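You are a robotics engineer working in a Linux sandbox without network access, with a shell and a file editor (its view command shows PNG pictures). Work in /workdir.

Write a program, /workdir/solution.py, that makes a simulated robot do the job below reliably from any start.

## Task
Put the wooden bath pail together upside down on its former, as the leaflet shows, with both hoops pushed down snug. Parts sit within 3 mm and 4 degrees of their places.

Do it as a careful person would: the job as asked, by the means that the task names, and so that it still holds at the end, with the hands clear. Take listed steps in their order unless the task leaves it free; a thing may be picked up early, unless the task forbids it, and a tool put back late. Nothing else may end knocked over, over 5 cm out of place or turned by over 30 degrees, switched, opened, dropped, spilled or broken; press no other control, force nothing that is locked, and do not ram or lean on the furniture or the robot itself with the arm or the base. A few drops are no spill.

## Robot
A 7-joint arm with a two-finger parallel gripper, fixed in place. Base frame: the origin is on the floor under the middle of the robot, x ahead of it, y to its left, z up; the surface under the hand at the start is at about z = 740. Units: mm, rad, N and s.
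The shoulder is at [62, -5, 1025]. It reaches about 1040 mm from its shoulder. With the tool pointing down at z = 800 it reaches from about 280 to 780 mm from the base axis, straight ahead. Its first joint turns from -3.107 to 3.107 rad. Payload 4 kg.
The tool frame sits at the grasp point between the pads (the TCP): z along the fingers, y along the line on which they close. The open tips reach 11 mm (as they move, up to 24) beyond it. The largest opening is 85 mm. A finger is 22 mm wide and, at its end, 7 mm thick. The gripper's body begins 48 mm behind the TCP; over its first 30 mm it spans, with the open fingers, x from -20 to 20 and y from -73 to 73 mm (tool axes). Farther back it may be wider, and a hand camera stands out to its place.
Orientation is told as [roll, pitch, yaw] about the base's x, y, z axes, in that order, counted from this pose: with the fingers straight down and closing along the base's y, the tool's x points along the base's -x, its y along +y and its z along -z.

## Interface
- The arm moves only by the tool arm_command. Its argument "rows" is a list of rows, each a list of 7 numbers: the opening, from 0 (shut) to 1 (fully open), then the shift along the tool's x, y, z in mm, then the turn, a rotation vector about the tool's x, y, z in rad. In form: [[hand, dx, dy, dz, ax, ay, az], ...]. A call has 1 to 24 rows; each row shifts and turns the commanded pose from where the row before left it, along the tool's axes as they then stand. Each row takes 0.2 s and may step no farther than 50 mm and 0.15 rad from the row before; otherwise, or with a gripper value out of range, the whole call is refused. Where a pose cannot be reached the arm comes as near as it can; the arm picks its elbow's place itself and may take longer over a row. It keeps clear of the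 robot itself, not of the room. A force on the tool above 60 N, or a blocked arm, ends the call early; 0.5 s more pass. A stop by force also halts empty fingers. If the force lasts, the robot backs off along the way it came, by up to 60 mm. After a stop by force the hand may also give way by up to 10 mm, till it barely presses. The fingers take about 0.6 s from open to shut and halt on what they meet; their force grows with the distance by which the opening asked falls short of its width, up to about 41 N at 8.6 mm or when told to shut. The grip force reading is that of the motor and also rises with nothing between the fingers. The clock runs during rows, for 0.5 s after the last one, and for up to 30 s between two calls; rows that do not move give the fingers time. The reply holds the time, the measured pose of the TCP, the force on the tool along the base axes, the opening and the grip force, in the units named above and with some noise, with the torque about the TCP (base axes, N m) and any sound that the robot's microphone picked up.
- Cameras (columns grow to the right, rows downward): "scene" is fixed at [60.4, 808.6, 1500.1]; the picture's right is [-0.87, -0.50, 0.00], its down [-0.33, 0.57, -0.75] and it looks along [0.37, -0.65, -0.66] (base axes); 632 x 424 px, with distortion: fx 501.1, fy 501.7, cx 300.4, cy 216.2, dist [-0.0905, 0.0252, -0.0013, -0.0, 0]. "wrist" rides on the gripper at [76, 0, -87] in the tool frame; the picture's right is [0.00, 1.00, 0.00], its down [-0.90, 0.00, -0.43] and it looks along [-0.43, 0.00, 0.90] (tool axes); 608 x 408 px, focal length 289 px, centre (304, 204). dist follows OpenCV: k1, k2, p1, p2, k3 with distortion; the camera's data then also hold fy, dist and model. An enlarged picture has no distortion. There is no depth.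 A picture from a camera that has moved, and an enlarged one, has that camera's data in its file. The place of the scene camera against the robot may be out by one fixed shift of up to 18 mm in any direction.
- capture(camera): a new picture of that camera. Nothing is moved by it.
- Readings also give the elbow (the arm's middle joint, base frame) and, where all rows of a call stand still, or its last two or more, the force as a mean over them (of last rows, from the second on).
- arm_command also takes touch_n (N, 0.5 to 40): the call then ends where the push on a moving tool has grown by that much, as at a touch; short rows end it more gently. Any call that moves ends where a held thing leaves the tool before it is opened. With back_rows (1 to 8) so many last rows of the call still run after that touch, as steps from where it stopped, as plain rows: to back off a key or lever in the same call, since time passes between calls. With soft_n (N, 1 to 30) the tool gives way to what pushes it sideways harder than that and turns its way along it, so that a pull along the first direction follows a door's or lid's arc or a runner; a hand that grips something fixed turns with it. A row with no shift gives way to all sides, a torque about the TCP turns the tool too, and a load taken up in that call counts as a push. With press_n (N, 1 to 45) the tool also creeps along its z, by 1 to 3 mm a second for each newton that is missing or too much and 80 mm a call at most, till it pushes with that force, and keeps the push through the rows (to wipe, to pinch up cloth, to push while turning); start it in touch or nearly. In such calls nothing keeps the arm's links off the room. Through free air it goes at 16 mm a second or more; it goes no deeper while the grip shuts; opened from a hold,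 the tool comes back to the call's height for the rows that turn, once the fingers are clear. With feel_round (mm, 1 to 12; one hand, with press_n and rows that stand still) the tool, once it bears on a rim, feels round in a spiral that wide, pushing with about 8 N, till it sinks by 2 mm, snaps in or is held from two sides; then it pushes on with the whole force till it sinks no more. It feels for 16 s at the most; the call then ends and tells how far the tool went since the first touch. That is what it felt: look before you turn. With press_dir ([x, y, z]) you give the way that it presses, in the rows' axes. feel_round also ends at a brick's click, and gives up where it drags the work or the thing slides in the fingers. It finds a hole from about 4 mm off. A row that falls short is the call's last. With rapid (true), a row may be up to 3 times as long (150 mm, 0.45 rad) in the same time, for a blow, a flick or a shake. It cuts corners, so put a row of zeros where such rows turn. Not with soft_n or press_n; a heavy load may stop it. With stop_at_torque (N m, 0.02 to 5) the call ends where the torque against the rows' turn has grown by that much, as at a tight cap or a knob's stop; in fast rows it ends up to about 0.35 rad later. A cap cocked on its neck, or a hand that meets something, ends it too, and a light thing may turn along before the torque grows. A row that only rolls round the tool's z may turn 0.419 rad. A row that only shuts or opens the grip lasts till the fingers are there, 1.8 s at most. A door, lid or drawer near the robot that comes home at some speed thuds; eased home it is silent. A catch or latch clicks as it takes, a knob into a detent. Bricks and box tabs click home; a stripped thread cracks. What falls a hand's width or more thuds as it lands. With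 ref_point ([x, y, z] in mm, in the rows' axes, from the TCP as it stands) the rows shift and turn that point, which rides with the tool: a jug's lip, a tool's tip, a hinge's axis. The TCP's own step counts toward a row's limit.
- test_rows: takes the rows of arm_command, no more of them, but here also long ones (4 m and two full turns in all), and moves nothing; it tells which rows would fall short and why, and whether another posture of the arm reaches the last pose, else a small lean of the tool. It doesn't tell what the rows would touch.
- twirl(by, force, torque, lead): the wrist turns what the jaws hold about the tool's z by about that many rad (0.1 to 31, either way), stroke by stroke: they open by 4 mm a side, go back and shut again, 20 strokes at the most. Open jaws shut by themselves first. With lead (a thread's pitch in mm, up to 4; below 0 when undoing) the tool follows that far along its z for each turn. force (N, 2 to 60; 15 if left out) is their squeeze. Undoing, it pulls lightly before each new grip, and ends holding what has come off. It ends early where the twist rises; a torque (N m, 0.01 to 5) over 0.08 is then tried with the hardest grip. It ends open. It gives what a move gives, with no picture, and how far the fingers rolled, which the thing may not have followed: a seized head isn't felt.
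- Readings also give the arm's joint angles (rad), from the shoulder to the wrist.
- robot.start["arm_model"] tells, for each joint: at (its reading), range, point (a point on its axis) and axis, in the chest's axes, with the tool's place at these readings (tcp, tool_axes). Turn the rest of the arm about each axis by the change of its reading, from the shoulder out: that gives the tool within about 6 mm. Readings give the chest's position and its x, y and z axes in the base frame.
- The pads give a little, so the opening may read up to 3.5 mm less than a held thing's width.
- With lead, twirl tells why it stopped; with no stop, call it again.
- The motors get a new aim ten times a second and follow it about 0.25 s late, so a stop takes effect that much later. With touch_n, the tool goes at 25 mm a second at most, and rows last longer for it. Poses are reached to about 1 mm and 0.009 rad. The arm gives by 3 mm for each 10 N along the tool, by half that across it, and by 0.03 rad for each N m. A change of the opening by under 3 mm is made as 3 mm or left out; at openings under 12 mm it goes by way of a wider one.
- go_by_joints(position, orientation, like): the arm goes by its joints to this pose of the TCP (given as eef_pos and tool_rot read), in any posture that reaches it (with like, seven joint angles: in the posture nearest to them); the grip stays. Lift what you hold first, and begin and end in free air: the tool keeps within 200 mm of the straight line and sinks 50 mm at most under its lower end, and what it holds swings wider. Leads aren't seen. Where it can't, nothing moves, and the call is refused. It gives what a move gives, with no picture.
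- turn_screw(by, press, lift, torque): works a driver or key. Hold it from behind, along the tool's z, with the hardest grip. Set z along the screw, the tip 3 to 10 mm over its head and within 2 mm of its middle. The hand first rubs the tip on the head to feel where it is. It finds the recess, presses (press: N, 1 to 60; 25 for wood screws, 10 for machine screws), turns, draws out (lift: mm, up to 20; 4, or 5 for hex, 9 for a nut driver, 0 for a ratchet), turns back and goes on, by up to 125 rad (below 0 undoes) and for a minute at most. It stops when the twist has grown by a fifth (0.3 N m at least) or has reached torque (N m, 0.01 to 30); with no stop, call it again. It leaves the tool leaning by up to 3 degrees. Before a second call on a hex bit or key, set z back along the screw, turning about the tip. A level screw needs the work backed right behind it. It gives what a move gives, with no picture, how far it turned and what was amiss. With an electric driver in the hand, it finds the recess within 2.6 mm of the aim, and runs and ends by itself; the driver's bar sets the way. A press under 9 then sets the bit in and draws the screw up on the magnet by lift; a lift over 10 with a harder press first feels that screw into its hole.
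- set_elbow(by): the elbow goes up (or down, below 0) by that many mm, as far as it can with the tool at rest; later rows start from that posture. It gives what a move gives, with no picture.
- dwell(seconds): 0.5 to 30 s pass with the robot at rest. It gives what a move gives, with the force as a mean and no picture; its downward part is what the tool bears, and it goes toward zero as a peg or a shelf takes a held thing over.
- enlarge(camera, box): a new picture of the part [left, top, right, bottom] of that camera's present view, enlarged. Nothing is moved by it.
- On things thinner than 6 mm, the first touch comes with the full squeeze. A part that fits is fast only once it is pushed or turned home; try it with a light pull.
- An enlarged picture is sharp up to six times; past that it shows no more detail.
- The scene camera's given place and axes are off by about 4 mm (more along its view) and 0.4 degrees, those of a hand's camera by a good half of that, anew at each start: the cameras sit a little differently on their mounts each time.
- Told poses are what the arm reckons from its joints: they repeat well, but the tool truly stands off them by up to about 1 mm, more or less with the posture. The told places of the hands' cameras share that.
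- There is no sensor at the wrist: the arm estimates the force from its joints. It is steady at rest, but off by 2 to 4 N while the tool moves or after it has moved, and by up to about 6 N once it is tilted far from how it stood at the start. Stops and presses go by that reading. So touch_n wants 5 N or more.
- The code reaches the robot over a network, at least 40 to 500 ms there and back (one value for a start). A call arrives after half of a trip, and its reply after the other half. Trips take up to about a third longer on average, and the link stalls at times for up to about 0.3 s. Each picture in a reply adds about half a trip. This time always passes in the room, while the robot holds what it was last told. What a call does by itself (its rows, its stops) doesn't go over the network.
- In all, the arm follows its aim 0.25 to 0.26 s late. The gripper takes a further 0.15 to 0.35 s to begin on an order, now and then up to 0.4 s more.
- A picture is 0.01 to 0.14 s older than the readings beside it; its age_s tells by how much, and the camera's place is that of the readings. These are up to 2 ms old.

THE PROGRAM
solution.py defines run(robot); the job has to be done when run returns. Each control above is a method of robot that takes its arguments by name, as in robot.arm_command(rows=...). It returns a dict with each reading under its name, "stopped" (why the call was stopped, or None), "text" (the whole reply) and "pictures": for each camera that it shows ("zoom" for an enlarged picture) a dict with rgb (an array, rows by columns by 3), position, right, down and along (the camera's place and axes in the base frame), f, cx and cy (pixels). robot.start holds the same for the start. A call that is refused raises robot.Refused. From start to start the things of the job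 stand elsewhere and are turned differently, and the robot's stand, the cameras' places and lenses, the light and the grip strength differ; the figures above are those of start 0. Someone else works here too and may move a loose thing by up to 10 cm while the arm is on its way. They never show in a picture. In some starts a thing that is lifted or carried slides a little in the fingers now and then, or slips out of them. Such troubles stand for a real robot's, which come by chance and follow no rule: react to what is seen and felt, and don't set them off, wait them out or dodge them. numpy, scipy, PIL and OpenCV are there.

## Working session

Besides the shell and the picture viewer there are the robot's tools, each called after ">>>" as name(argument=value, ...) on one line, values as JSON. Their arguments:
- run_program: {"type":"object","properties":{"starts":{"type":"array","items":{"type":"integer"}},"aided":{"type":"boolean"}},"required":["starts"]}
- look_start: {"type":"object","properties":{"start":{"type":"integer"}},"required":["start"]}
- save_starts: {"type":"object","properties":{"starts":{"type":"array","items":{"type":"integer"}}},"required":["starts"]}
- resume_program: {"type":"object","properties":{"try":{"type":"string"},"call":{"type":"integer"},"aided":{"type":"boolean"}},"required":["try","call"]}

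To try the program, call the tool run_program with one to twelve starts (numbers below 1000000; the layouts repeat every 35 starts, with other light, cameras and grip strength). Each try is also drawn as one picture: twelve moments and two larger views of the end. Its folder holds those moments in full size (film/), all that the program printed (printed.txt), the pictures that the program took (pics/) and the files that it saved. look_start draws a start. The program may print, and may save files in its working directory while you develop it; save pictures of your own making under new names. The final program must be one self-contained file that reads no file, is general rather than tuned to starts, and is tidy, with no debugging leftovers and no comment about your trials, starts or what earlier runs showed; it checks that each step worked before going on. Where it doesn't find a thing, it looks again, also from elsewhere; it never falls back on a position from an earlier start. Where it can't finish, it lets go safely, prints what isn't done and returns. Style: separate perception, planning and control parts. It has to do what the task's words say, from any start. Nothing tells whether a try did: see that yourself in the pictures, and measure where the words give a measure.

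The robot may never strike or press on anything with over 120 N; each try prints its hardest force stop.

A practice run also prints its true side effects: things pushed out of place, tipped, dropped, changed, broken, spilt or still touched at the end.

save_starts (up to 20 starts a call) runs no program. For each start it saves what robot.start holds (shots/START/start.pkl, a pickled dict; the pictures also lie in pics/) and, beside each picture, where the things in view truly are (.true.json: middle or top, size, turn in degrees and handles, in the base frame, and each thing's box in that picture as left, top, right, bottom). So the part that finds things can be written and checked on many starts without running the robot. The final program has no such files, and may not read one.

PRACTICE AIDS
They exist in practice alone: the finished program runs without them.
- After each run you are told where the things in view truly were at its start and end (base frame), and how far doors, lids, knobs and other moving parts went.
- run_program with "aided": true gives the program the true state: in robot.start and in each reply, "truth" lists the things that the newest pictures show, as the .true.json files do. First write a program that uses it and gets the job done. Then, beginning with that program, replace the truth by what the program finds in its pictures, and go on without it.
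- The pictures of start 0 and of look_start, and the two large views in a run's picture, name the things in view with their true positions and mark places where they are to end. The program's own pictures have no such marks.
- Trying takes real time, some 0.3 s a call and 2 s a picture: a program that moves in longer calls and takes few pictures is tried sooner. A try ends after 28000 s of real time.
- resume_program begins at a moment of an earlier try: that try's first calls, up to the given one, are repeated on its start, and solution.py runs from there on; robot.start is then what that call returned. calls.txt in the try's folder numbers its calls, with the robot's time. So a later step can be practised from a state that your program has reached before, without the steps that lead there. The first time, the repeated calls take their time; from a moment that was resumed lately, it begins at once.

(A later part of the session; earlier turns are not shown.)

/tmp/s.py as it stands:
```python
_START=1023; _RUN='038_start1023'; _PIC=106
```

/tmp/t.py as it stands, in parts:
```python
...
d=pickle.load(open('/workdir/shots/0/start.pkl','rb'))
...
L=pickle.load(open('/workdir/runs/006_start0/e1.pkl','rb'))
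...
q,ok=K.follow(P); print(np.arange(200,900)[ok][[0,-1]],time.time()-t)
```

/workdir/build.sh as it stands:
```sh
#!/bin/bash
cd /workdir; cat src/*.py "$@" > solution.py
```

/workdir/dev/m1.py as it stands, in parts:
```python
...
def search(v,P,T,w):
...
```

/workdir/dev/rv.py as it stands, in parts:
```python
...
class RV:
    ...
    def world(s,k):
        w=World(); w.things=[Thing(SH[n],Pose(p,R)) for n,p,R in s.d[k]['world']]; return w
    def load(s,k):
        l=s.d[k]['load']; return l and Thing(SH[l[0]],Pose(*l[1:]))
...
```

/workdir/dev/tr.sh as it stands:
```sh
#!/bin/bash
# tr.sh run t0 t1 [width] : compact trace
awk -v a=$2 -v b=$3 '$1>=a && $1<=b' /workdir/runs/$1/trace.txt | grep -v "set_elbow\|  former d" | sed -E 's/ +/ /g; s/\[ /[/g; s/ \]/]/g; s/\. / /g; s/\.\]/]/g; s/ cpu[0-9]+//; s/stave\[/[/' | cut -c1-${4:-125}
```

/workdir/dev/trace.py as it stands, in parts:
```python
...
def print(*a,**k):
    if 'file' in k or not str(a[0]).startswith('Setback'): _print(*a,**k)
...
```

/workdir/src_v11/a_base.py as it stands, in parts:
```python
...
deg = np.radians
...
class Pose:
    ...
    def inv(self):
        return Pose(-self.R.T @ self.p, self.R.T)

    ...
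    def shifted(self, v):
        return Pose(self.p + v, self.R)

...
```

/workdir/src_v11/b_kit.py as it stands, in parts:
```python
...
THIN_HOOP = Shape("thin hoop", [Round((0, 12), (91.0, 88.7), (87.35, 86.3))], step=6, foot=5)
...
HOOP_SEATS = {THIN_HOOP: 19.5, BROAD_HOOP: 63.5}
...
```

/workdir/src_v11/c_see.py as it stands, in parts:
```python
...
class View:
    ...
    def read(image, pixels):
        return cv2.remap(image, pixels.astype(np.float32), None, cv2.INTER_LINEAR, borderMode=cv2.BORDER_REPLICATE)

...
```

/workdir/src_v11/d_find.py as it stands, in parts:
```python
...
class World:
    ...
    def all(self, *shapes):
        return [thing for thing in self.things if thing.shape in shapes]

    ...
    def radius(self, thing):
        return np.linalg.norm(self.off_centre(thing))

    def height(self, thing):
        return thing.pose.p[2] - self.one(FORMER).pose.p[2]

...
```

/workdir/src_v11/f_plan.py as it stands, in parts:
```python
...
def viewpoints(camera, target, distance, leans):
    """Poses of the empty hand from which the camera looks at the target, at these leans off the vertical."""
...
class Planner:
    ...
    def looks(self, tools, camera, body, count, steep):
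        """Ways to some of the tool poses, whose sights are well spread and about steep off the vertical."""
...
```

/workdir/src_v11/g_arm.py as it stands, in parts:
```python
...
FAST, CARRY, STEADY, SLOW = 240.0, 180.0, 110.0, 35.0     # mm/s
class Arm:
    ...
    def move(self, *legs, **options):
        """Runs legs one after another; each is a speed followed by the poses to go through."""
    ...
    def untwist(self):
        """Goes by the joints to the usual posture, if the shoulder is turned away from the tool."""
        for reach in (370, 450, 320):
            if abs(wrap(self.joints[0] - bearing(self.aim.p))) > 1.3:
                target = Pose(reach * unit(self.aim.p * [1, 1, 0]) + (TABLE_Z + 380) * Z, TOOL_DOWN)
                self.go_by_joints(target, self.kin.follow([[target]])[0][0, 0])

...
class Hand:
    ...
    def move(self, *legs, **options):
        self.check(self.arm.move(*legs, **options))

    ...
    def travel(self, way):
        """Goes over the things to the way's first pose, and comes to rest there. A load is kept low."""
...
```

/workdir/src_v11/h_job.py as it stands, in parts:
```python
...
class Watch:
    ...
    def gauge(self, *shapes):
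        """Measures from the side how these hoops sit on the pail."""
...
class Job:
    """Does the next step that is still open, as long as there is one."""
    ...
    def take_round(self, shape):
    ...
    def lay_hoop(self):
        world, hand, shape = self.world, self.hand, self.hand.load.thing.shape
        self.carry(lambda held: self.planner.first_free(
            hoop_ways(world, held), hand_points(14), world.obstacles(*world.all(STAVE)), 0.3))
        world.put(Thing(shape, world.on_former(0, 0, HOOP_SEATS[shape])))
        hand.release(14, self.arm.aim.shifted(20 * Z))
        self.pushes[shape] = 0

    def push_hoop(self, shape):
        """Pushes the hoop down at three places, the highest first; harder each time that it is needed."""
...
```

```bash
cd /workdir && python3 - <<'EOF'
import glob,re,collections
R=collections.defaultdict(list)
for f in sorted(glob.glob('runs/*/trace.txt')):
    n,s=re.search(r'(\d+)_start(\d+)',f).groups()
    if int(n)<24: continue
    t=open(f).read()
    def hs(k): return [(float(z)-758,float(a)) for z,a,sup in re.findall(r'put '+k+r' hoop\[ *[-\d.]+ +[-\d.]+ +([\d.]+) *\] t([\d.]+) s([\d.]+)',t) if float(sup)>0 and 765<float(z)<860]
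    a,b=hs('thin'),hs('broad')
    if a and b: R[int(s)%35].append(f"{a[0][0]:.0f}/{a[0][1]:.0f}>{a[-1][0]:.1f} {b[0][0]:.0f}>{b[-1][0]:.1f}")
for k in sorted(R): print(k,' | '.join(R[k]))
EOF
ls v | head -30; ls pics | head
```

```text
0 15/1>15.3 63>62.5
1 18/0>18.5 52>62.8 | 18/0>18.0 64>63.0 | 18/0>17.7 63>62.5
2 18/3>14.7 60>60.5 | 14/1>14.7 62>61.7 | 16/0>15.7 62>61.5
3 16/2>16.0 62>60.7 | 16/0>16.5 62>62.0 | 16/1>16.5 62>62.2
4 15/0>14.7 61>60.5 | 16/0>15.5 60>59.7
5 18/1>18.0 66>63.3 | 17/1>17.7 64>63.7 | 18/1>18.0 66>62.5
6 20/3>18.2 65>62.7 | 18/0>17.5 64>63.3
7 16/0>16.5 62>62.0
8 16/2>16.0 61>60.5 | 16/2>17.0 62>61.3
9 17/0>17.0 64>62.8 | 18/0>17.8 64>63.0 | 18/2>19.2 62>62.2 | 18/1>17.5 62>62.0
10 16/0>17.3 62>62.3 | 18/1>18.0 63>62.5 | 16/0>17.2 64>62.7
11 14/0>15.0 60>60.2
12 17/0>17.3 63>62.5 | 17/1>17.3 63>62.3 | 16/0>16.7 62>61.7
13 17/0>17.7 63>63.0
14 15/0>15.2 60>60.5 | 14/1>14.7 62>60.2 | 15/1>15.2 62>61.5 | 16/1>16.5 79>60.5 | 68/71>15.3 62>62.0
15 14/0>15.0 59>59.3
16 14/1>13.7 62>61.7
17 20/2>18.3 64>63.0 | 17/0>17.0 63>62.3 | 17/0>18.0 64>63.5
18 16/1>17.5 62>61.5
19 17/1>17.5 62>61.3
20 18/1>18.0 62>62.2 | 18/1>18.3 63>62.5 | 16/1>17.0 63>63.0
21 17/1>17.0 61>61.5 | 16/0>16.5 64>61.8 | 18/0>18.0 70>62.8 | 18/1>18.3 62>62.3
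22 15/0>14.5 62>61.3
23 18/1>18.0 64>62.8 | 16/0>16.5 62>62.3 | 17/0>17.7 64>63.2
24 15/1>15.7 60>60.2 | 16/0>16.3 62>62.0 | 17/2>18.0 62>61.3
25 17/1>17.2 62>62.2 | 18/1>18.0 64>62.7 | 19/0>17.8 62>62.0 | 18/0>18.8 63>62.8
26 18/1>18.7 65>64.2 | 18/1>17.0 63>62.0
27 18/1>17.5 77>60.8 | 20/2>17.5 61>60.8 | 18/0>17.2 61>61.5
28 16/0>15.7 64>62.5 | 16/0>15.5 61>60.7
29 18/1>19.5 63>63.2 | 18/0>17.0 62>61.8 | 18/0>18.2 64>63.2 | 16/0>17.5 63>62.5 | 17/0>17.7 78>62.7
30 18/0>17.8 63>63.3 | 18/0>18.3 63>62.3 | 18/1>17.7 9>62.0
31 16/1>17.0 62>62.0 | 18/1>17.7 62>62.0
32 18/0>18.5 64>63.5 | 18/1>18.2 64>63.2
33 16/1>17.0 61>61.3 | 16/1>16.5 61>61.0 | 16/1>16.2 61>61.0 | 16/1>16.0 62>61.7
34 14/0>14.7 61>60.2 | 16/1>16.0 65>62.2 | 15/1>16.2 61>61.0 | 15/1>15.7 62>61.5
a.png
b.png
m0.png
m1.png
q16.log
t14_after.txt
t14_after2.txt
t14_before.txt
w0.png
```

```bash
cd /workdir && ls runs | head -12; ls runs/001_*/pics | head -30; grep -n "HOOP_SEATS =" src_*/b_kit.py old/*.py | cut -c1-200; sed -n 1,50p src/b_kit.py
```

```text
002_start1
004_start0
005_start0
006_start0
007_start0
008_start0
009_start0
010_start0
011_start0
012_start0
013_start0
014_start25
src_a/b_kit.py:34:HOOP_SEATS = {THIN_HOOP: 19.5, BROAD_HOOP: 63.5}
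src_v1/b_kit.py:31:HOOP_SEATS = {THIN_HOOP: 22.7, BROAD_HOOP: 66.6}
src_v10/b_kit.py:34:HOOP_SEATS = {THIN_HOOP: 19.5, BROAD_HOOP: 63.5}
src_v11/b_kit.py:34:HOOP_SEATS = {THIN_HOOP: 19.5, BROAD_HOOP: 63.5}
src_v2/b_kit.py:32:HOOP_SEATS = {THIN_HOOP: 19.5, BROAD_HOOP: 63.5}
src_v3/b_kit.py:34:HOOP_SEATS = {THIN_HOOP: 19.5, BROAD_HOOP: 63.5}
src_v4/b_kit.py:34:HOOP_SEATS = {THIN_HOOP: 19.5, BROAD_HOOP: 63.5}
src_v5/b_kit.py:34:HOOP_SEATS = {THIN_HOOP: 19.5, BROAD_HOOP: 63.5}
src_v6/b_kit.py:34:HOOP_SEATS = {THIN_HOOP: 19.5, BROAD_HOOP: 63.5}
src_v7/b_kit.py:34:HOOP_SEATS = {THIN_HOOP: 19.5, BROAD_HOOP: 63.5}
src_v8/b_kit.py:34:HOOP_SEATS = {THIN_HOOP: 19.5, BROAD_HOOP: 63.5}
src_v9/b_kit.py:34:HOOP_SEATS = {THIN_HOOP: 19.5, BROAD_HOOP: 63.5}
old/solution_v7_clean.py:284:HOOP_SEATS = {THIN_HOOP: 19.5, BROAD_HOOP: 63.5}


# =============================================================================================
# The kit of parts and the robot's hand
# =============================================================================================

TABLE_Z = 740.0
BOARD = 6.0                     # thickness of the boards that the parts lie on
SLOPE = np.tan(deg(5))          # of the former, the staves and the hoops
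STAVES = 10
PITCH = 2 * np.pi / STAVES

# The former's origin is in the middle of it, level with the floor of the groove for the staves.
FORMER_TOP, FORMER_FOOT = 80.0, 18.0
FORMER = Shape("former", [Round((0, FORMER_TOP), (80.35, 73.35)),
                          Round((-FORMER_FOOT, 5), (104.9, 104.9), (92.6, 92.6)),
                          Round((-FORMER_FOOT, 0), (93, 93))], step=7, foot=2)
BOTTOM_RADIUS = 73.2
BOTTOM = Shape("bottom", [Round((0, 10), (BOTTOM_RADIUS, 72.3))], step=6)
PEDESTAL_RADIUS, PEDESTAL_HEIGHT = 42.5, 40.0
PEDESTAL = Shape("pedestal", [Round((-PEDESTAL_HEIGHT, 0), (PEDESTAL_RADIUS, PEDESTAL_RADIUS))])

# A stave's x points out of the pail and its z to the narrow end; the pail's axis is at -STAVE_RADIUS.
STAVE_RADIUS = 79.3
STAVE_WALL = Round((-50, 50), (89.9, 81.15), (80.9, 72.15), deg(17.8), -STAVE_RADIUS)
STAVE = Shape("stave", [STAVE_WALL], step=4.6)
HELD_STAVE = Shape("stave", [STAVE_WALL], least=20)         # in the fingers, its short edges tell the most
PAIL = Shape("former", [*FORMER.solids[1:], Round((0, 100), STAVE_WALL.outer, STAVE_WALL.inner)], step=7, foot=2)
ALONG_STAVE, OUT_OF_STAVE = unit([-SLOPE, 0, 1]), unit([1, 0, SLOPE])

# A hoop's origin is level with its lower edge. HOOP_SEATS holds that edge's height on the former when snug.
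THIN_HOOP = Shape("thin hoop", [Round((0, 12), (91.0, 88.7), (87.35, 86.3))], step=6, foot=5)
BROAD_HOOP = Shape("broad hoop", [Round((0, 20), (87.0, 84.0), (83.35, 81.6))], step=6, foot=5)
HOOP_SEATS = {THIN_HOOP: 19.5, BROAD_HOOP: 63.5}
PAIL_RADIUS = 88.9              # at the foot of the staves, when a hoop has drawn them together

# The rack's origin is in the middle of its board's upper face. Staves lean on the tall rails.
TALL_RAILS, RAIL_WIDTH, RAIL_HEIGHT = (-128.0, -68.0), 8.0, 30.0
RACK = Shape("rack", [Box((-160, 160), (-165, 165), (-BOARD, 0))]
             + [Box((-157.5, 157.5), (y + off - RAIL_WIDTH / 2, y + off + RAIL_WIDTH / 2), (0, height))
                for y in TALL_RAILS for off, height in ((0, RAIL_HEIGHT), (-24.7, 12))], step=14, foot=-1)

RACK_PLACES = [Pose((x, y - 8.8, 50), rot(-np.pi / 2 * Z)) for y in TALL_RAILS for x in 63.0 * np.arange(-2, 3)]
TRAY = Shape("hoop board", [Box((-135, 135), (-165, 165), (-BOARD, 0))], step=14, foot=-1)

# The leaflet stands in the background, which begins so far behind the former. Only a flat stave can lie under it.
ROOM_BEHIND = 225.0
BACKGROUND = Shape("background", [Box((22 * k, 475), (-330, 330), (4, 25 + 50 * k)) for k in range(6)], step=50)
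COLUMN = Thing(Shape("robot", [Round((TABLE_Z, 1200), (110, 110))], step=50), Pose((60, 0, 0)))
ls: cannot access 'runs/001_*/pics': No such file or directory
```

```bash
cd /workdir && for r in 002_start1 004_start0 005_start0; do ls runs/$r/pics | grep png | tr '\n' ' ' | cut -c1-400; echo; done; sed -n 25,34p src_v1/b_kit.py; grep -l -i "leaflet" runs/0[01]*/solution.py | head; for f in runs/0{0,1}*/printed.txt runs/02[0-3]*/trace.txt runs/01*/trace.txt; do grep -H -i "thin" $f | tail -1 | cut -c1-150; done 2>/dev/null | head -30
```

```text
000_scene.png 



STAVE = Shape("stave", [STAVE_WALL], step=4.6)
ALONG_STAVE, OUT_OF_STAVE = unit([-SLOPE, 0, 1]), unit([1, 0, SLOPE])

# A hoop's origin is level with its lower edge. HOOP_SEATS holds that edge's height on the former.
THIN_HOOP = Shape("thin hoop", [Round((0, 12), (91.0, 88.7), (87.35, 86.3))], step=6, foot=5)
BROAD_HOOP = Shape("broad hoop", [Round((0, 20), (87.0, 84.0), (83.35, 81.6))], step=6, foot=5)
HOOP_SEATS = {THIN_HOOP: 22.7, BROAD_HOOP: 66.6}

# The rack's origin is in the middle of its board's upper face. Staves lean on the tall rails.
TALL_RAILS, RAIL_WIDTH, RAIL_HEIGHT = (-128.0, -68.0), 8.0, 30.0
runs/005_start0/solution.py
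runs/006_start0/solution.py
runs/007_start0/solution.py
runs/008_start0/solution.py
runs/009_start0/solution.py
runs/010_start0/solution.py
runs/011_start0/solution.py
runs/012_start0/solution.py
runs/013_start0/solution.py
runs/014_start25/solution.py
runs/006_start0/printed.txt:{'stopped': None, 'text': 'would fall short: row 2 (row 2: joint 4, 6 at its end (1 is at the shoulder); short by 391.0 mm
runs/012_start0/printed.txt:    thin copper hoop [470.0, 60.0, 783.0] -82.0 0
runs/013_start0/printed.txt:    thin copper hoop [471.0, 60.0, 782.0] -83.0 1
runs/019_start14/printed.txt:pushed [('thin ', 781.0, 0, [775.0, 787.0]), ('broad', 829.0, 0, [819.0, 840.0])] r 78.68
runs/020_start14/trace.txt:488   put thin hoop[516.6 111.8 775. ] t0.0 s0.00 |e[0.6 0.8 0. ] t1 y8
runs/021_start0/trace.txt:749   put thin hoop[470.3  60.5 774. ] t1.2 s0.70 |e[ 0.1  0.6 -1. ] t1 y-63
runs/021_start1/trace.txt:894   put thin hoop[508.7 163.5 775.5] t1.1 s0.64 |e[-0.3 -0.6 -3.5] t0 y-80
runs/021_start10/trace.txt:843   put thin hoop[606.  -48.8 775.5] t0.3 s0.83 |e[-0.1  0.2 -0.5] t0 y123
runs/021_start2/trace.txt:28   put thin hoop[623.3 289.3 744.2] t1.3 s0.57 |e[-0.6 -1.6 -1.8] t0 y-86
runs/021_start3/trace.txt:727   put thin hoop[551.8 113.7 774. ] t0.4 s0.77 |e[-0.1  0.7 -1. ] t0 y-41
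runs/021_start5/trace.txt:252   STOP 149 arm_command stopped in row 6: the held thing left the tool; the commanded pose is  [483.9, 372.5, 915.9] [0.1
runs/021_start6/trace.txt:697   put thin hoop[623.3   6.1 775.7] t0.3 s0.77 |e[ 0.3 -0.9 -2.3] t0 y-174
runs/021_start8/trace.txt:33   put thin hoop[627.9 385.9 743.9] t1.4 s0.59 |e[-1.   0.8 -2.1] t0 y-87
runs/021_start9/trace.txt:905   put thin hoop[459.6 -40.3 776.5] t0.3 s0.70 |e[-0.3  0.7 -1.5] t0 y146
runs/022_start1/trace.txt:869   put thin hoop[509.1 162.4 777. ] t0.5 s0.80 |e[ 0.1 -1.6 -1. ] t0 y-160
runs/022_start16/trace.txt:735   put thin hoop[669.3  15.2 773. ] t0.6 s0.75 |e[-0.7  0.3 -1. ] t1 y107
runs/022_start19/trace.txt:1927   STOP 1028 arm_command stopped in row 4: the held thing left the tool; the commanded pose is  [517.9, 401.5, 833.6] [
runs/022_start2/trace.txt:766   put thin hoop[468.6  16.1 773. ] t0.6 s0.72 |e[-0.4 -0.9 -1. ] t1 y-166
runs/022_start20/trace.txt:937   put thin hoop[612.8  62.6 775.3] t0.6 s0.66 |e[-0.1  0.6 -1.7] t1 y-81
runs/022_start21/trace.txt:1017   put thin hoop[623.5 -39.2 775.2] t0.9 s0.77 |e[-0.5  0.7 -0.8] t1 y-106
runs/022_start29/trace.txt:3092   STOP 1613 arm_command stopped in row 7: the held thing left the tool; the commanded pose is  [399.0, 470.4, 901.0] [
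runs/022_start4/trace.txt:814   put thin hoop[614.2 112.9 773.3] t0.5 s0.75 |e[ 0.2 -1.  -0.7] t0 y-173
runs/022_start5/trace.txt:1848   put thin hoop[566.1  -4.1 776. ] t0.0 s0.72 |e[ 0.1 -0.1 -2. ] t0 y-132
runs/022_start8/trace.txt:795   put thin hoop[534.5  98.3 774.2] t1.0 s0.79 |e[-0.6  0.3 -1.8] t1 y-93
runs/023_start11/trace.txt:724   put thin hoop[626.4  11.8 772.3] t1.0 s0.71 |e[ 0.5  0.9 -1.7] t0 y145
runs/023_start13/trace.txt:832   put thin hoop[581.8 -39.2 776. ] t0.6 s0.76 |e[-0.2  0.8 -2. ] t0 y-102
runs/023_start15/trace.txt:1122   put thin hoop[668.3  59.6 773. ] t0.9 s0.73 |e[ 0.3  0.7 -2. ] t1 y35
runs/023_start17/trace.txt:335   STOP 169 arm_command stopped in row 14: the held thing left the tool; the commanded pose is [571.6, 82.6, 999.6] [1.8
runs/023_start18/trace.txt:888   put thin hoop[524.2  19.  774.5] t0.0 s0.78 |e[ 0.2 -0.  -2.5] t0 y62
runs/023_start19/trace.txt:721   put thin hoop[669.9  51.5 775.7] t0.5 s0.78 |e[ 0.9 -0.4 -1.3] t0 y-79ls: cannot access 'runs/004_start0/pics': No such file or directory
ls: cannot access 'runs/005_start0/pics': No such file or directory
```

```bash
cd /workdir && cat > dev/leaf.py <<'EOF'


def run(robot):
    import pickle
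    j=Job(robot); h=j.hand; h.arm.untwist()
    T=[t for t in robot.capture(camera='scene')['truth'] if 'leaflet' in t['name']]
    F=[t for t in robot.start['truth'] if 'former' in t['name']][0]
    c=np.array(T[0]['centre'] if T else [F['centre'][0]+370,F['centre'][1]+30,873.],float); print(T,c)
    tools=[t for t in viewpoints(h.camera,c,380,[deg(48)]) if (t.R@h.camera.sight)[0]>0.73]
    tools.sort(key=lambda t:(t.R@h.camera.told.y)[2])
    way=h.planner.looks(tools[:1],h.camera,h.body,1,1.0)[0]; h.travel(way)
    P=[robot.capture(camera='wrist')['pictures']['wrist']]
    for x in (130,230,330):
        for y in (20,100,180):
            P.append(robot.enlarge(camera='wrist',box=[x,y,x+165,y+110])['pictures']['zoom'])
    pickle.dump(P,open('leaf.pkl','wb'))
EOF
./build.sh dev/leaf.py
```

```text
(no output)
```

>>> run_program(starts=[34,1], aided=true)

```text
start 34: the program ran to its end; ended at 7 s after 13 calls; force stops 0; side effects: none; picture: runs/043_start34/film.png
truly, at the start (base frame, mm): pail former middle [487.0, 107.0, 789.0], turned -96.0 degrees; pail bottom middle [403.0, -136.0, 791.0], turned -89.0 degrees; pail stave middle [369.0, 536.0, 796.0], turned 180.0 degrees; pail stave middle [369.0, 473.0, 796.0], turned 180.0 degrees; pail stave middle [509.0, 552.0, 752.0], turned -47.0 degrees; pail stave middle [369.0, 347.0, 796.0], turned 180.0 degrees; pail stave middle [369.0, 284.0, 796.0], turned 180.0 degrees; pail stave middle [429.0, 536.0, 796.0], turned 180.0 degrees; pail stave middle [429.0, 473.0, 796.0], turned 180.0 degrees; pail stave middle [429.0, 410.0, 796.0], turned 180.0 degrees; pail stave middle [429.0, 347.0, 796.0], turned 180.0 degrees; pail stave middle [429.0, 284.0, 796.0], turned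 180.0 degrees; thin copper hoop middle [613.0, 382.0, 752.0], turned -122.0 degrees; broad copper hoop middle [568.0, -254.0, 756.0], turned -162.0 degrees; hoop board middle [489.0, -179.0, 763.0], turned -89.0 degrees
truly, at the end (base frame, mm): pail former middle [487.0, 107.0, 789.0], turned -96.0 degrees; pail bottom middle [403.0, -136.0, 791.0], turned -89.0 degrees; pail stave middle [369.0, 536.0, 796.0], turned 180.0 degrees; pail stave middle [369.0, 473.0, 796.0], turned 180.0 degrees; pail stave middle [509.0, 552.0, 752.0], turned -47.0 degrees; pail stave middle [369.0, 347.0, 796.0], turned 180.0 degrees; pail stave middle [369.0, 284.0, 796.0], turned 180.0 degrees; pail stave middle [429.0, 536.0, 796.0], turned 180.0 degrees; pail stave middle [429.0, 473.0, 796.0], turned 180.0 degrees; pail stave middle [429.0, 410.0, 796.0], turned 180.0 degrees; pail stave middle [429.0, 347.0, 796.0], turned 180.0 degrees; pail stave middle [429.0, 284.0, 796.0], turned 180.0 degrees; thin copper hoop middle [613.0, 382.0, 752.0], turned -122.0 degrees; broad copper hoop middle [568.0, -254.0, 756.0], turned -162.0 degrees; bath pail leaflet middle [888.0, 165.0, 873.0], turned -92.0 degrees
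[] [857. 137. 873.]

start 1: the program ran to its end; ended at 9 s after 12 calls; force stops 0; side effects: none; picture: runs/043_start1/film.png
truly, at the start (base frame, mm): pail former middle [509.0, 164.0, 789.0], turned -91.0 degrees; pail bottom middle [462.0, -75.0, 791.0], turned -98.0 degrees; pail stave middle [369.0, 586.0, 796.0], turned 180.0 degrees; pail stave middle [516.0, 563.0, 752.0], turned -178.0 degrees; pail stave middle [369.0, 460.0, 796.0], turned 180.0 degrees; pail stave middle [369.0, 397.0, 796.0], turned 180.0 degrees; pail stave middle [369.0, 334.0, 796.0], turned 180.0 degrees; pail stave middle [429.0, 586.0, 796.0], turned 180.0 degrees; pail stave middle [429.0, 523.0, 796.0], turned 180.0 degrees; pail stave middle [429.0, 460.0, 796.0], turned 180.0 degrees; pail stave middle [429.0, 397.0, 796.0], turned 180.0 degrees; pail stave middle [429.0, 334.0, 796.0], turned 180.0 degrees; thin copper hoop middle [571.0, 420.0, 752.0], turned -90.0 degrees; broad copper hoop middle [657.0, -215.0, 756.0], turned 27.0 degrees; stave rack middle [505.0, 460.0, 758.0], turned -90.0 degrees
truly, at the end (base frame, mm): pail former middle [509.0, 164.0, 789.0], turned -91.0 degrees; pail bottom middle [462.0, -75.0, 791.0], turned -98.0 degrees; pail stave middle [369.0, 586.0, 796.0], turned 180.0 degrees; pail stave middle [516.0, 563.0, 752.0], turned -178.0 degrees; pail stave middle [369.0, 460.0, 796.0], turned 180.0 degrees; pail stave middle [369.0, 397.0, 796.0], turned 180.0 degrees; pail stave middle [369.0, 334.0, 796.0], turned 180.0 degrees; pail stave middle [429.0, 586.0, 796.0], turned 180.0 degrees; pail stave middle [429.0, 523.0, 796.0], turned 180.0 degrees; pail stave middle [429.0, 460.0, 796.0],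 turned 180.0 degrees; pail stave middle [429.0, 397.0, 796.0], turned 180.0 degrees; pail stave middle [429.0, 334.0, 796.0], turned 180.0 degrees; thin copper hoop middle [571.0, 420.0, 752.0], turned -90.0 degrees; broad copper hoop middle [657.0, -215.0, 756.0], turned 27.0 degrees; bath pail leaflet middle [887.0, 185.0, 873.0], turned -89.0 degrees
[] [879. 194. 873.]
```

```bash
cd /workdir && ./build.sh && python3 - <<'EOF'
import pickle,cv2,numpy as np
P=[pickle.load(open(f'runs/043_start{s}/leaf.pkl','rb')) for s in (34,1)]
print([p['rgb'].shape for p in P[0]])
cv2.imwrite('v/a.png',np.hstack([p[0]['rgb'][...,::-1] for p in P]))
EOF
```

```text
[(408, 608, 3), (408, 608, 3), (408, 608, 3), (408, 608, 3), (408, 608, 3), (408, 608, 3), (408, 608, 3), (408, 608, 3), (408, 608, 3), (408, 608, 3)]
```

View /workdir/v/a.png

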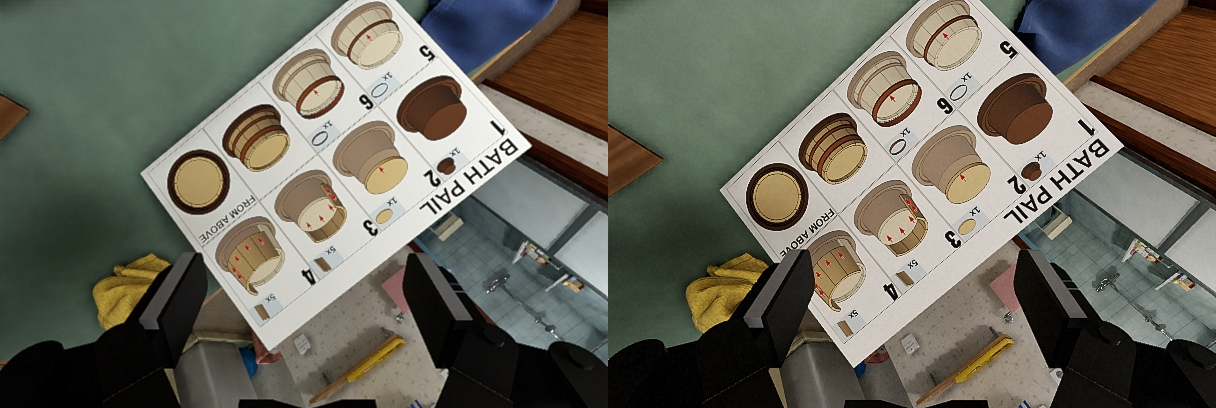

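```bash
cd /workdir && cat > dev/leaf2.py <<'EOF'
import pickle,cv2,numpy as np
out=[]
for s in (34,1):
    P=pickle.load(open(f'runs/043_start{s}/leaf.pkl','rb')); p=P[0]
    g=p['rgb'].min(2).astype(np.float32)
    rough={34:[(141,174),(267,353),(532,148),(374,-28)],1:[(112,188),(244,367),(518,146),(346,-26)]}[s]
    def RK(p): return np.column_stack([p['right'],p['down'],p['along']]),np.array([[p['f'],0,p['cx']-.5],[0,p['f'],p['cy']-.5],[0,0,1]])
    R,K=RK(p); L=[]
    from scipy.ndimage import map_coordinates
    for a,b in zip(rough,rough[1:]+rough[:1]):
        a,b=np.array(a,float),np.array(b,float); d=(b-a)/np.linalg.norm(b-a); n=np.array([d[1],-d[0]]); pts=[]
        for t in np.linspace(.03,.97,80):
            c=a+t*(b-a); o=np.arange(-4,4.01,.1); q=c+o[:,None]*n
            if q[:,1].min()<1: continue
            v=map_coordinates(g,[q[:,1],q[:,0]],order=3); k=np.argmax(np.gradient(v)); pts.append(q[k])
        vx,vy,x,y=cv2.fitLine(np.float32(pts),cv2.DIST_L1,0,.01,.01).ravel(); L.append(R@K.T@np.cross([x,y,1],[vx,vy,0]))
    u=np.cross(L[1],L[3]); u/=np.linalg.norm(u); v=np.cross(L[0],L[2]); v/=np.linalg.norm(v); u*=-np.sign(u[1]); v*=-np.sign(v[2]); print(u,v,u@v)
    v-=u*(u@v); v/=np.linalg.norm(v); Q=np.column_stack([u,v,np.cross(u,v)])
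    c=Q.T@R@np.linalg.inv(K)@[*{34:(257,138),1:(224,149)}[s],1]; c/=c[2]
    K2=np.array([[2500,0,375-2500*c[0]],[0,2500,375-2500*c[1]],[0,0,1]]); z=P[2]; Rz,Kz=RK(z)
    out.append(cv2.warpPerspective(z['rgb'][...,::-1],K2@Q.T@Rz@np.linalg.inv(Kz),(750,750),flags=cv2.INTER_CUBIC))
cv2.imwrite('v/leaf.png',np.hstack(out))
EOF
python3 dev/leaf2.py
```

```text
[-4.83281034e-02 -9.98831282e-01  6.81590037e-04] [-0.50286416  0.02362421 -0.86404255] 0.00011695326209241796
[ 9.08909646e-03 -9.99958376e-01 -7.96945922e-04] [-0.50056135 -0.00392967 -0.86569215] 6.976300375272631e-05
```

View /workdir/v/leaf.png

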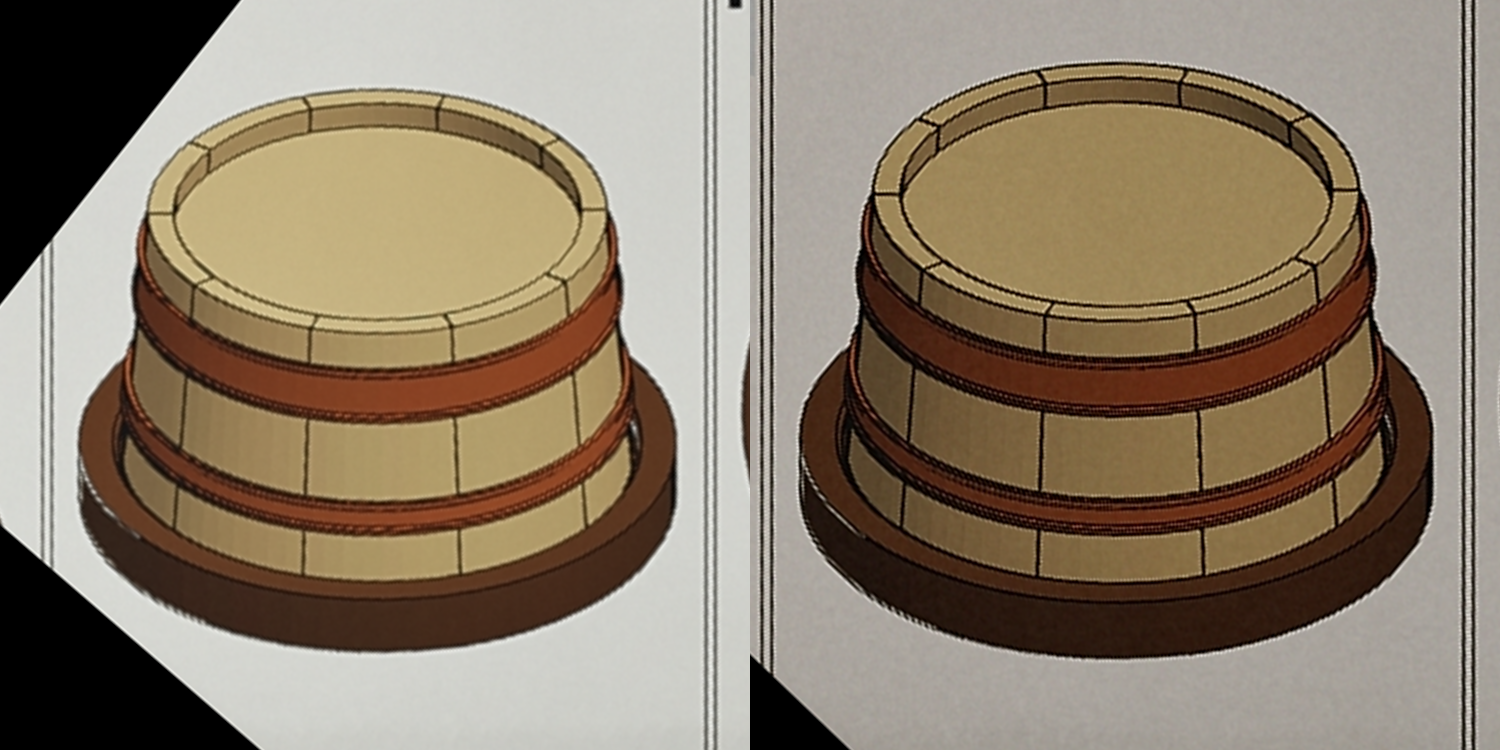

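```bash
cd /workdir && python3 - <<'EOF'
import glob,re,collections,json,numpy as np
R=collections.defaultdict(list)
for f in sorted(glob.glob('runs/*/trace.txt')):
    n,s=re.search(r'(\d+)_start(\d+)',f).groups()
    if int(n)<24: continue
    t=open(f).read()
    def hs(k): return [float(z)-758 for z,a,sup in re.findall(r'put '+k+r' hoop\[ *[-\d.]+ +[-\d.]+ +([\d.]+) *\] t([\d.]+) s([\d.]+)',t) if float(sup)>0 and 765<float(z)<860]
    a,b=hs('thin'),hs('broad')
    if a and b: R[int(s)%35].append((a[-1],b[-1]))
for k in sorted(R,key=lambda k:np.mean(R[k])):
    S=collections.defaultdict(set)
    for f in glob.glob(f'shots/{k}/pics/*.true.json'):
        d=json.load(open(f))
        for t in (d if isinstance(d,list) else d.get('things',d)):
            if t['tilt']<8: S[t['name']].add(tuple(int(x) for x in t['size']))
    print(k,np.mean(R[k],0).round(1),*[str(sorted(S[n])).replace(' ','') for n in ('pail former','pail bottom','thin copper hoop','broad copper hoop','pail stave')])
EOF
```

```text
15 [15.  59.3] [(210,210,98)] [(147,146,10)] [(182,182,12)] [(174,174,20)] [(21,55,100)]
4 [15.1 60.1] [(210,210,98)] [(147,146,10)] [(182,182,12)] [(174,174,20)] [(21,55,100)]
11 [15.  60.2] [(210,210,98)] [(147,146,10)] [(182,182,12)] [(174,174,20)] [(21,55,100)]
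16 [13.7 61.7] [(210,210,98)] [(147,146,10)] [(182,182,12)] [(174,174,20)] [(21,55,100)]
22 [14.5 61.3] [(210,210,98)] [(147,146,10)] [(182,182,12)] [(174,174,20)] [(21,55,100)]
2 [15.  61.2] [(210,210,98)] [(147,146,10)] [(182,182,12)] [(174,174,20)] [(21,55,100)]
14 [15.4 60.9] [(210,210,98)] [(147,146,10)] [(182,182,12)] [(174,174,20)] [(21,55,100)]
34 [15.7 61.2] [(210,210,98)] [(147,146,10)] [(182,182,12)] [(174,174,20)] [(21,55,100)]
28 [15.6 61.6] [(210,210,98)] [(147,146,10)] [(182,182,12)] [(174,174,20)] [(21,55,100)]
8 [16.5 60.9] [(210,210,98)] [(147,146,10)] [(182,182,12)] [(174,174,20)] [(21,55,100)]
33 [16.4 61.2] [(210,210,98)] [(147,146,10)] [(182,182,12)] [(174,174,20)] [(21,55,100)]
0 [15.3 62.5] [(210,210,98)] [(147,146,10)] [(182,182,12)] [(174,174,20)] [(21,55,100)]
24 [16.7 61.2] [(210,210,98)] [(147,146,10)] [(182,182,12)] [(174,174,20)] [(21,55,100)]
3 [16.3 61.6] [(210,210,98)] [(147,146,10)] [(182,182,12)] [(174,174,20)] [(21,55,100)]
27 [17.4 61. ] [(210,210,98)] [(147,146,10)] [(182,182,12)] [(174,174,20)] [(21,55,100)]
7 [16.5 62. ] [(210,210,98)] [(147,146,10)] [(182,182,12)] [(174,174,20)] [(21,55,100)]
19 [17.5 61.3] [(210,210,98)] [(147,146,10)] [(182,182,12)] [(174,174,20)] [(21,55,100)]
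18 [17.5 61.5] [(210,210,98)] [(147,146,10)] [(182,182,12)] [(174,174,20)] [(21,55,100)]
12 [17.1 62.2] [(210,210,98)] [(147,146,10)] [(182,182,12)] [(174,174,20)] [(21,55,100)]
31 [17.4 62. ] [(210,210,98)] [(147,146,10)] [(182,182,12)] [(174,174,20)] [(21,55,100)]
21 [17.4 62.1] [(210,210,98)] [(147,146,10)] [(182,182,12)] [(174,174,20)] [(21,55,100)]
10 [17.5 62.5] [(210,210,98)] [(147,146,10)] [(182,182,12)] [(174,174,20)] [(21,55,100)]
23 [17.4 62.8] [(210,210,98)] [(147,146,10)] [(182,182,12)] [(174,174,20)] [(21,55,100)]
20 [17.8 62.6] [(210,210,98)] [(147,146,10)] [(182,182,12)] [(174,174,20)] [(21,55,100)]
9 [17.9 62.5] [(210,210,98)] [(147,146,10)] [(182,182,12)] [(174,174,20)] [(21,55,100)]
25 [17.9 62.4] [(210,210,98)] [(147,146,10)] [(182,182,12)] [(174,174,20)] [(21,55,100)]
30 [17.9 62.5] [(210,210,98)] [(147,146,10)] [(182,182,12)] [(174,174,20)] [(21,55,100)]
29 [18.  62.7] [(210,210,98)] [(147,146,10)] [(182,182,12)] [(174,174,20)] [(21,55,100)]
17 [17.8 62.9] [(210,210,98)] [(147,146,10)] [(182,182,12)] [(174,174,20)] [(21,55,100)]
13 [17.7 63. ] [(210,210,98)] [(147,146,10)] [(182,182,12)] [(174,174,20)] [(21,55,100)]
1 [18.1 62.8] [(210,210,98)] [(147,146,10)] [(182,182,12)] [(174,174,20)] [(21,55,100)]
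6 [17.9 63. ] [(210,210,98)] [(147,146,10)] [(182,182,12)] [(174,174,20)] [(21,55,100)]
26 [17.9 63.1] [(210,210,98)] [(147,146,10)] [(182,182,12)] [(174,174,20)] [(21,55,100)]
5 [17.9 63.2] [(210,210,98)] [(147,146,10)] [(182,182,12)] [(174,174,20)] [(21,55,100)]
32 [18.4 63.4] [(210,210,98)] [(147,146,10)] [(182,182,12)] [(174,174,20)] [(21,55,100)]
```

```bash
cd /workdir && cat dev/warm.py; dev/tr.sh 042_start1049 585 640 100 | grep "=="
```

```text
# ---- warm start from an earlier try (dev only): _START, _RUN, _PIC
def run(robot):
    st=_pk.load(open(f"/workdir/shots/{_START}/start.pkl",'rb')); D=_pk.load(open(f"/workdir/runs/{_RUN}/views.pkl",'rb')); e=D[_PIC]
    r=_Robot(robot); r.start=st; j=Job(r); _J[0]=j; a=j.arm; a.reading=robot.dwell(seconds=0.5); a.aim=a.pose; a.opening=float(min(a.width,85))
    SH={x.name:x for x in (FORMER,RACK,TRAY,THIN_HOOP,BROAD_HOOP,BOTTOM,STAVE,PEDESTAL)}
    j.world.things=[Thing(SH[n],Pose(p,R)) for n,p,R in e['world']]; j.world.align(); j.hand.camera.error=Pose(*e['cam'][2:])
    vs=[View(dict(rgb=cv2.imdecode(x['rgb'],1),f=x['f'],cx=x['c'][0]+.5,cy=x['c'][1]+.5,position=x['told'][0],down=x['told'][1][:,1],along=x['told'][1][:,2]),j.hand.camera,x['w']) for x in D[:4]]
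    j.hand.camera.board_hue=hue_of(j.world.all(RACK,TRAY),vs); j.watch.doubt(a.aim.p)
    try: j.run()
    except Exception: _log(_tb.format_exc()); print(_tb.format_exc()[-600:])
    _pk.dump(_VIEWS,open('views.pkl','wb')); print('t',round(j.arm.reading['t']),'calls',j.hand.robot.n,'pics',len(_VIEWS),'cpu',round(_tm.process_time()))
594 == look_ring_over call 345 pic 97
594 == review call 345 pic 97
609 == take_round call 354 pic 101
609 == locate call 354 pic 101
634 == lay_hoop call 367 pic 105
```

>>> save_starts(starts=[1049])

```text
shots/1049: start.pkl, pics/000_scene.true.json, pics/000_wrist.true.json
```

```bash
cd /workdir && cat > dev/hx.py <<'EOF'

def _tell(j,tag):
    T=j.hand.robot.capture(camera='scene')['truth']; F=np.array([t for t in T if 'former' in t['name']][0]['centre'])
    S=np.array([t['centre'] for t in T if t['name']=='pail stave'])
    print(tag,[(t['name'][:4],t['centre'][2],t['foot_top_z'],t['tilt']) for t in T if 'copper' in t['name'] and t['centre'][2]>770],
          'r%.2f'%np.hypot(*(S-F).T[:2]).mean(),len(S),[f"{j.world.height(h):.1f}" for h in j.world.all(*HOOP_SEATS) if j.world.radius(h)<20])
def _exp(j):
    j.watch.doubts=[]; j.ring_seen=True; _tell(j,'ring')
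    sh=_SHAPE
    j.take_round(sh); j.lay_hoop(); _tell(j,'dropped'); j.watch.gauge(sh); _tell(j,'gauged')
    for _ in range(2): j.hand.robot.dwell(seconds=30)
    j.watch.gauge(sh); _tell(j,'waited')
    for n in (1,4,9):
        j.pushes[sh]=n
        with suppress(Setback): j.push_hoop(sh)
        _tell(j,f'pushed{n}')
    for _ in range(2): j.hand.robot.dwell(seconds=30)
    j.watch.gauge(sh); _tell(j,'waited')
Job.run=_exp
EOF
echo "_START=1049; _RUN='042_start1049'; _PIC=101; _SHAPE=BROAD_HOOP" > /tmp/s.py; ./build.sh dev/trace.py dev/warm.py dev/hx.py /tmp/s.py
```

```text
(no output)
```

>>> resume_program(try="042_start1049", call=354, aided=true)

```text
start 1049: the program ran to its end; ended at 943 s after 121 calls; force stops 0; side effects: none; picture: runs/045_start1049/film.png
truly, at the start (base frame, mm): pail former middle [487.0, 107.0, 789.0], turned -96.0 degrees; pail bottom middle [403.0, -136.0, 791.0], turned -89.0 degrees; pail stave middle [369.0, 536.0, 796.0], turned 180.0 degrees; pail stave middle [369.0, 473.0, 796.0], turned 180.0 degrees; pail stave middle [509.0, 552.0, 752.0], turned -47.0 degrees; pail stave middle [369.0, 347.0, 796.0], turned 180.0 degrees; pail stave middle [369.0, 284.0, 796.0], turned 180.0 degrees; pail stave middle [429.0, 536.0, 796.0], turned 180.0 degrees; pail stave middle [429.0, 473.0, 796.0], turned 180.0 degrees; pail stave middle [429.0, 410.0, 796.0], turned 180.0 degrees; pail stave middle [429.0, 347.0, 796.0], turned 180.0 degrees; pail stave middle [429.0, 284.0, 796.0], turned 180.0 degrees; thin copper hoop middle [613.0, 382.0, 752.0], turned -122.0 degrees; broad copper hoop middle [568.0, -254.0, 756.0], turned -162.0 degrees; stave rack middle [505.0, 410.0, 758.0],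 turned -90.0 degrees
truly, at the end (base frame, mm): pail former middle [487.0, 107.0, 789.0], turned -96.0 degrees; pail bottom middle [487.0, 107.0, 843.0], turned -81.0 degrees; pail stave middle [413.0, 82.0, 808.0], turned -162.0 degrees; pail stave middle [441.0, 170.0, 808.0], turned 126.0 degrees; pail stave middle [441.0, 43.0, 808.0], turned -126.0 degrees; pail stave middle [562.0, 131.0, 808.0], turned 18.0 degrees; pail stave middle [534.0, 43.0, 808.0], turned -54.0 degrees; pail stave middle [413.0, 131.0, 808.0], turned 162.0 degrees; pail stave middle [487.0, 185.0, 808.0], turned 90.0 degrees; pail stave middle [533.0, 170.0, 808.0], turned 54.0 degrees; pail stave middle [562.0, 83.0, 808.0], turned -18.0 degrees; pail stave middle [487.0, 28.0, 808.0], turned -90.0 degrees; thin copper hoop middle [613.0, 382.0, 752.0], turned -122.0 degrees; broad copper hoop middle [487.0, 107.0, 829.0], turned -171.0 degrees; stave rack middle [505.0, 410.0, 758.0], turned -90.0 degrees; bath pail leaflet middle [888.0, 165.0, 873.0], turned -92.0 degrees
ring [] r79.26 10 []
dropped [('broa', 830.0, [820.0, 840.0], 0)] r78.70 10 ['63.5']
gauged [('broa', 830.0, [820.0, 840.0], 0)] r78.70 10 ['60.5']
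waited [('broa', 830.0, [820.0, 840.0], 0)] r78.70 10 ['60.5']
pushed1 [('broa', 830.0, [820.0, 840.0], 0)] r78.52 10 ['60.8']
pushed4 [('broa', 829.0, [819.0, 840.0], 0)] r78.49 10 ['60.5']
pushed9 [('broa', 829.0, [818.0, 839.0], 0)] r78.46 10 ['60.0']
waited [('broa', 829.0, [818.0, 839.0], 0)] r78.46 10 ['60.0']
t 941 calls 120 pics 24 cpu 9
```

>>> save_starts(starts=[1047])

```text
shots/1047: start.pkl, pics/000_scene.true.json, pics/000_wrist.true.json
```

```bash
cd /workdir && cat > /tmp/s.py <<'EOF'
_START=1047; _RUN='042_start1047'; _PIC=116
def _exp(j):
    j.watch.doubts=[]; j.ring_seen=True; j.watch.gauge(*HOOP_SEATS); _tell(j,'end')
    for n in (3,9):
        for sh in HOOP_SEATS:
            j.pushes[sh]=n
            with suppress(Setback): j.push_hoop(sh)
        _tell(j,f'pushed{n}')
Job.run=_exp
EOF
./build.sh dev/trace.py dev/warm.py dev/hx.py /tmp/s.py; tail -2 runs/042_start1047/calls.txt
```

```text
422 815.4 s enlarge
423 818.4 s arm_command
```

>>> resume_program(try="042_start1047", call=423, aided=true)

```text
start 1047: the program ran to its end; ended at 1034 s after 99 calls; force stops 0; side effects: none; picture: runs/047_start1047/film.png
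truly, at the start (base frame, mm): pail former middle [550.0, -46.0, 789.0], turned -91.0 degrees; pail bottom middle [492.0, -272.0, 791.0], turned -95.0 degrees; pail stave middle [417.0, 384.0, 796.0], turned -180.0 degrees; pail stave middle [417.0, 321.0, 796.0], turned -180.0 degrees; pail stave middle [417.0, 258.0, 796.0], turned -180.0 degrees; pail stave middle [417.0, 195.0, 796.0], turned -180.0 degrees; pail stave middle [417.0, 132.0, 796.0], turned -180.0 degrees; pail stave middle [477.0, 384.0, 796.0], turned -180.0 degrees; pail stave middle [477.0, 321.0, 796.0], turned -180.0 degrees; pail stave middle [477.0, 258.0, 796.0], turned -180.0 degrees; pail stave middle [562.0, 351.0, 752.0], turned 98.0 degrees; pail stave middle [477.0, 132.0, 796.0], turned -180.0 degrees; thin copper hoop middle [619.0, 218.0, 752.0], turned -90.0 degrees; broad copper hoop middle [663.0, -382.0, 756.0], turned -16.0 degrees; stave rack middle [553.0, 258.0, 758.0], turned -90.0 degrees
truly, at the end (base frame, mm): pail former middle [550.0, -46.0, 789.0], turned -91.0 degrees; pail bottom middle [551.0, -46.0, 843.0], turned -85.0 degrees; pail stave middle [475.0, -69.0, 808.0], turned -163.0 degrees; pail stave middle [506.0, 18.0, 809.0], turned 124.0 degrees; pail stave middle [598.0, 16.0, 808.0], turned 53.0 degrees; pail stave middle [625.0, -72.0, 808.0], turned -19.0 degrees; pail stave middle [596.0, -111.0, 808.0], turned -55.0 degrees; pail stave middle [476.0, -20.0, 808.0], turned 161.0 degrees; pail stave middle [552.0, 32.0, 808.0], turned 89.0 degrees; pail stave middle [626.0, -24.0, 808.0], turned 17.0 degrees; pail stave middle [503.0, -109.0, 808.0], turned -128.0 degrees; pail stave middle [549.0, -125.0, 808.0], turned -91.0 degrees; thin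 copper hoop middle [550.0, -46.0, 783.0], turned -81.0 degrees; broad copper hoop middle [551.0, -46.0, 830.0], turned 113.0 degrees; stave rack middle [553.0, 258.0, 758.0], turned -90.0 degrees; hoop board middle [572.0, -324.0, 763.0], turned -95.0 degrees
end [('thin', 784.0, [777.0, 790.0], 0), ('broa', 832.0, [821.0, 843.0], 0)] r78.70 10 ['18.0', '63.5']
pushed3 [('thin', 783.0, [777.0, 790.0], 0), ('broa', 831.0, [821.0, 842.0], 0)] r78.70 10 ['18.0', '62.8']
pushed9 [('thin', 783.0, [776.0, 790.0], 0), ('broa', 830.0, [820.0, 841.0], 0)] r78.67 10 ['18.0', '62.0']
t 1032 calls 98 pics 15 cpu 9
```

```bash
cd /workdir && cat > /tmp/s.py <<'EOF'
_START=1049; _RUN='042_start1049'; _PIC=101
def _exp(j):
    j.watch.doubts=[]; j.ring_seen=True; sh=THIN_HOOP; h=j.hand
    rel=h.release
    def release(o,back):
        up=j.arm.aim.shifted(150*Z); h.move((STEADY,up),(STEADY,up),(STEADY,up)); rel(o,up.shifted(20*Z))
    j.take_round(sh); h.release=release; j.lay_hoop(); j.watch.gauge(sh); _tell(j,'gauged')
Job.run=_exp
EOF
./build.sh dev/trace.py dev/warm.py dev/hx.py /tmp/s.py
```

```text
(no output)
```

>>> resume_program(try="042_start1049", call=354, aided=true)

```text
start 1049: the program ran to its end; ended at 663 s after 31 calls; force stops 0; side effects: none; picture: runs/048_start1049/film.png
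truly, at the start (base frame, mm): pail former middle [487.0, 107.0, 789.0], turned -96.0 degrees; pail bottom middle [403.0, -136.0, 791.0], turned -89.0 degrees; pail stave middle [369.0, 536.0, 796.0], turned 180.0 degrees; pail stave middle [369.0, 473.0, 796.0], turned 180.0 degrees; pail stave middle [509.0, 552.0, 752.0], turned -47.0 degrees; pail stave middle [369.0, 347.0, 796.0], turned 180.0 degrees; pail stave middle [369.0, 284.0, 796.0], turned 180.0 degrees; pail stave middle [429.0, 536.0, 796.0], turned 180.0 degrees; pail stave middle [429.0, 473.0, 796.0], turned 180.0 degrees; pail stave middle [429.0, 410.0, 796.0], turned 180.0 degrees; pail stave middle [429.0, 347.0, 796.0], turned 180.0 degrees; pail stave middle [429.0, 284.0, 796.0], turned 180.0 degrees; thin copper hoop middle [613.0, 382.0, 752.0], turned -122.0 degrees; broad copper hoop middle [568.0, -254.0, 756.0], turned -162.0 degrees; stave rack middle [505.0, 410.0, 758.0], turned -90.0 degrees
truly, at the end (base frame, mm): pail former middle [487.0, 107.0, 789.0], turned -96.0 degrees; pail bottom middle [487.0, 107.0, 843.0], turned -80.0 degrees; pail stave middle [413.0, 83.0, 808.0], turned -162.0 degrees; pail stave middle [442.0, 171.0, 808.0], turned 126.0 degrees; pail stave middle [441.0, 43.0, 808.0], turned -126.0 degrees; pail stave middle [562.0, 131.0, 808.0], turned 18.0 degrees; pail stave middle [533.0, 43.0, 808.0], turned -54.0 degrees; pail stave middle [413.0, 132.0, 808.0], turned 162.0 degrees; pail stave middle [488.0, 186.0, 808.0], turned 90.0 degrees; pail stave middle [534.0, 170.0, 808.0], turned 54.0 degrees; pail stave middle [562.0, 82.0, 808.0], turned -18.0 degrees; pail stave middle [487.0, 28.0, 808.0], turned -90.0 degrees; thin copper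 hoop middle [487.0, 107.0, 779.0], turned -142.0 degrees; broad copper hoop middle [568.0, -254.0, 756.0], turned -162.0 degrees; hoop board middle [489.0, -180.0, 763.0], turned -89.0 degrees; bath pail leaflet middle [888.0, 165.0, 873.0], turned -92.0 degrees
gauged [('thin', 779.0, [770.0, 788.0], 1)] r78.62 10 ['13.8']
t 662 calls 30 pics 9 cpu 3
```

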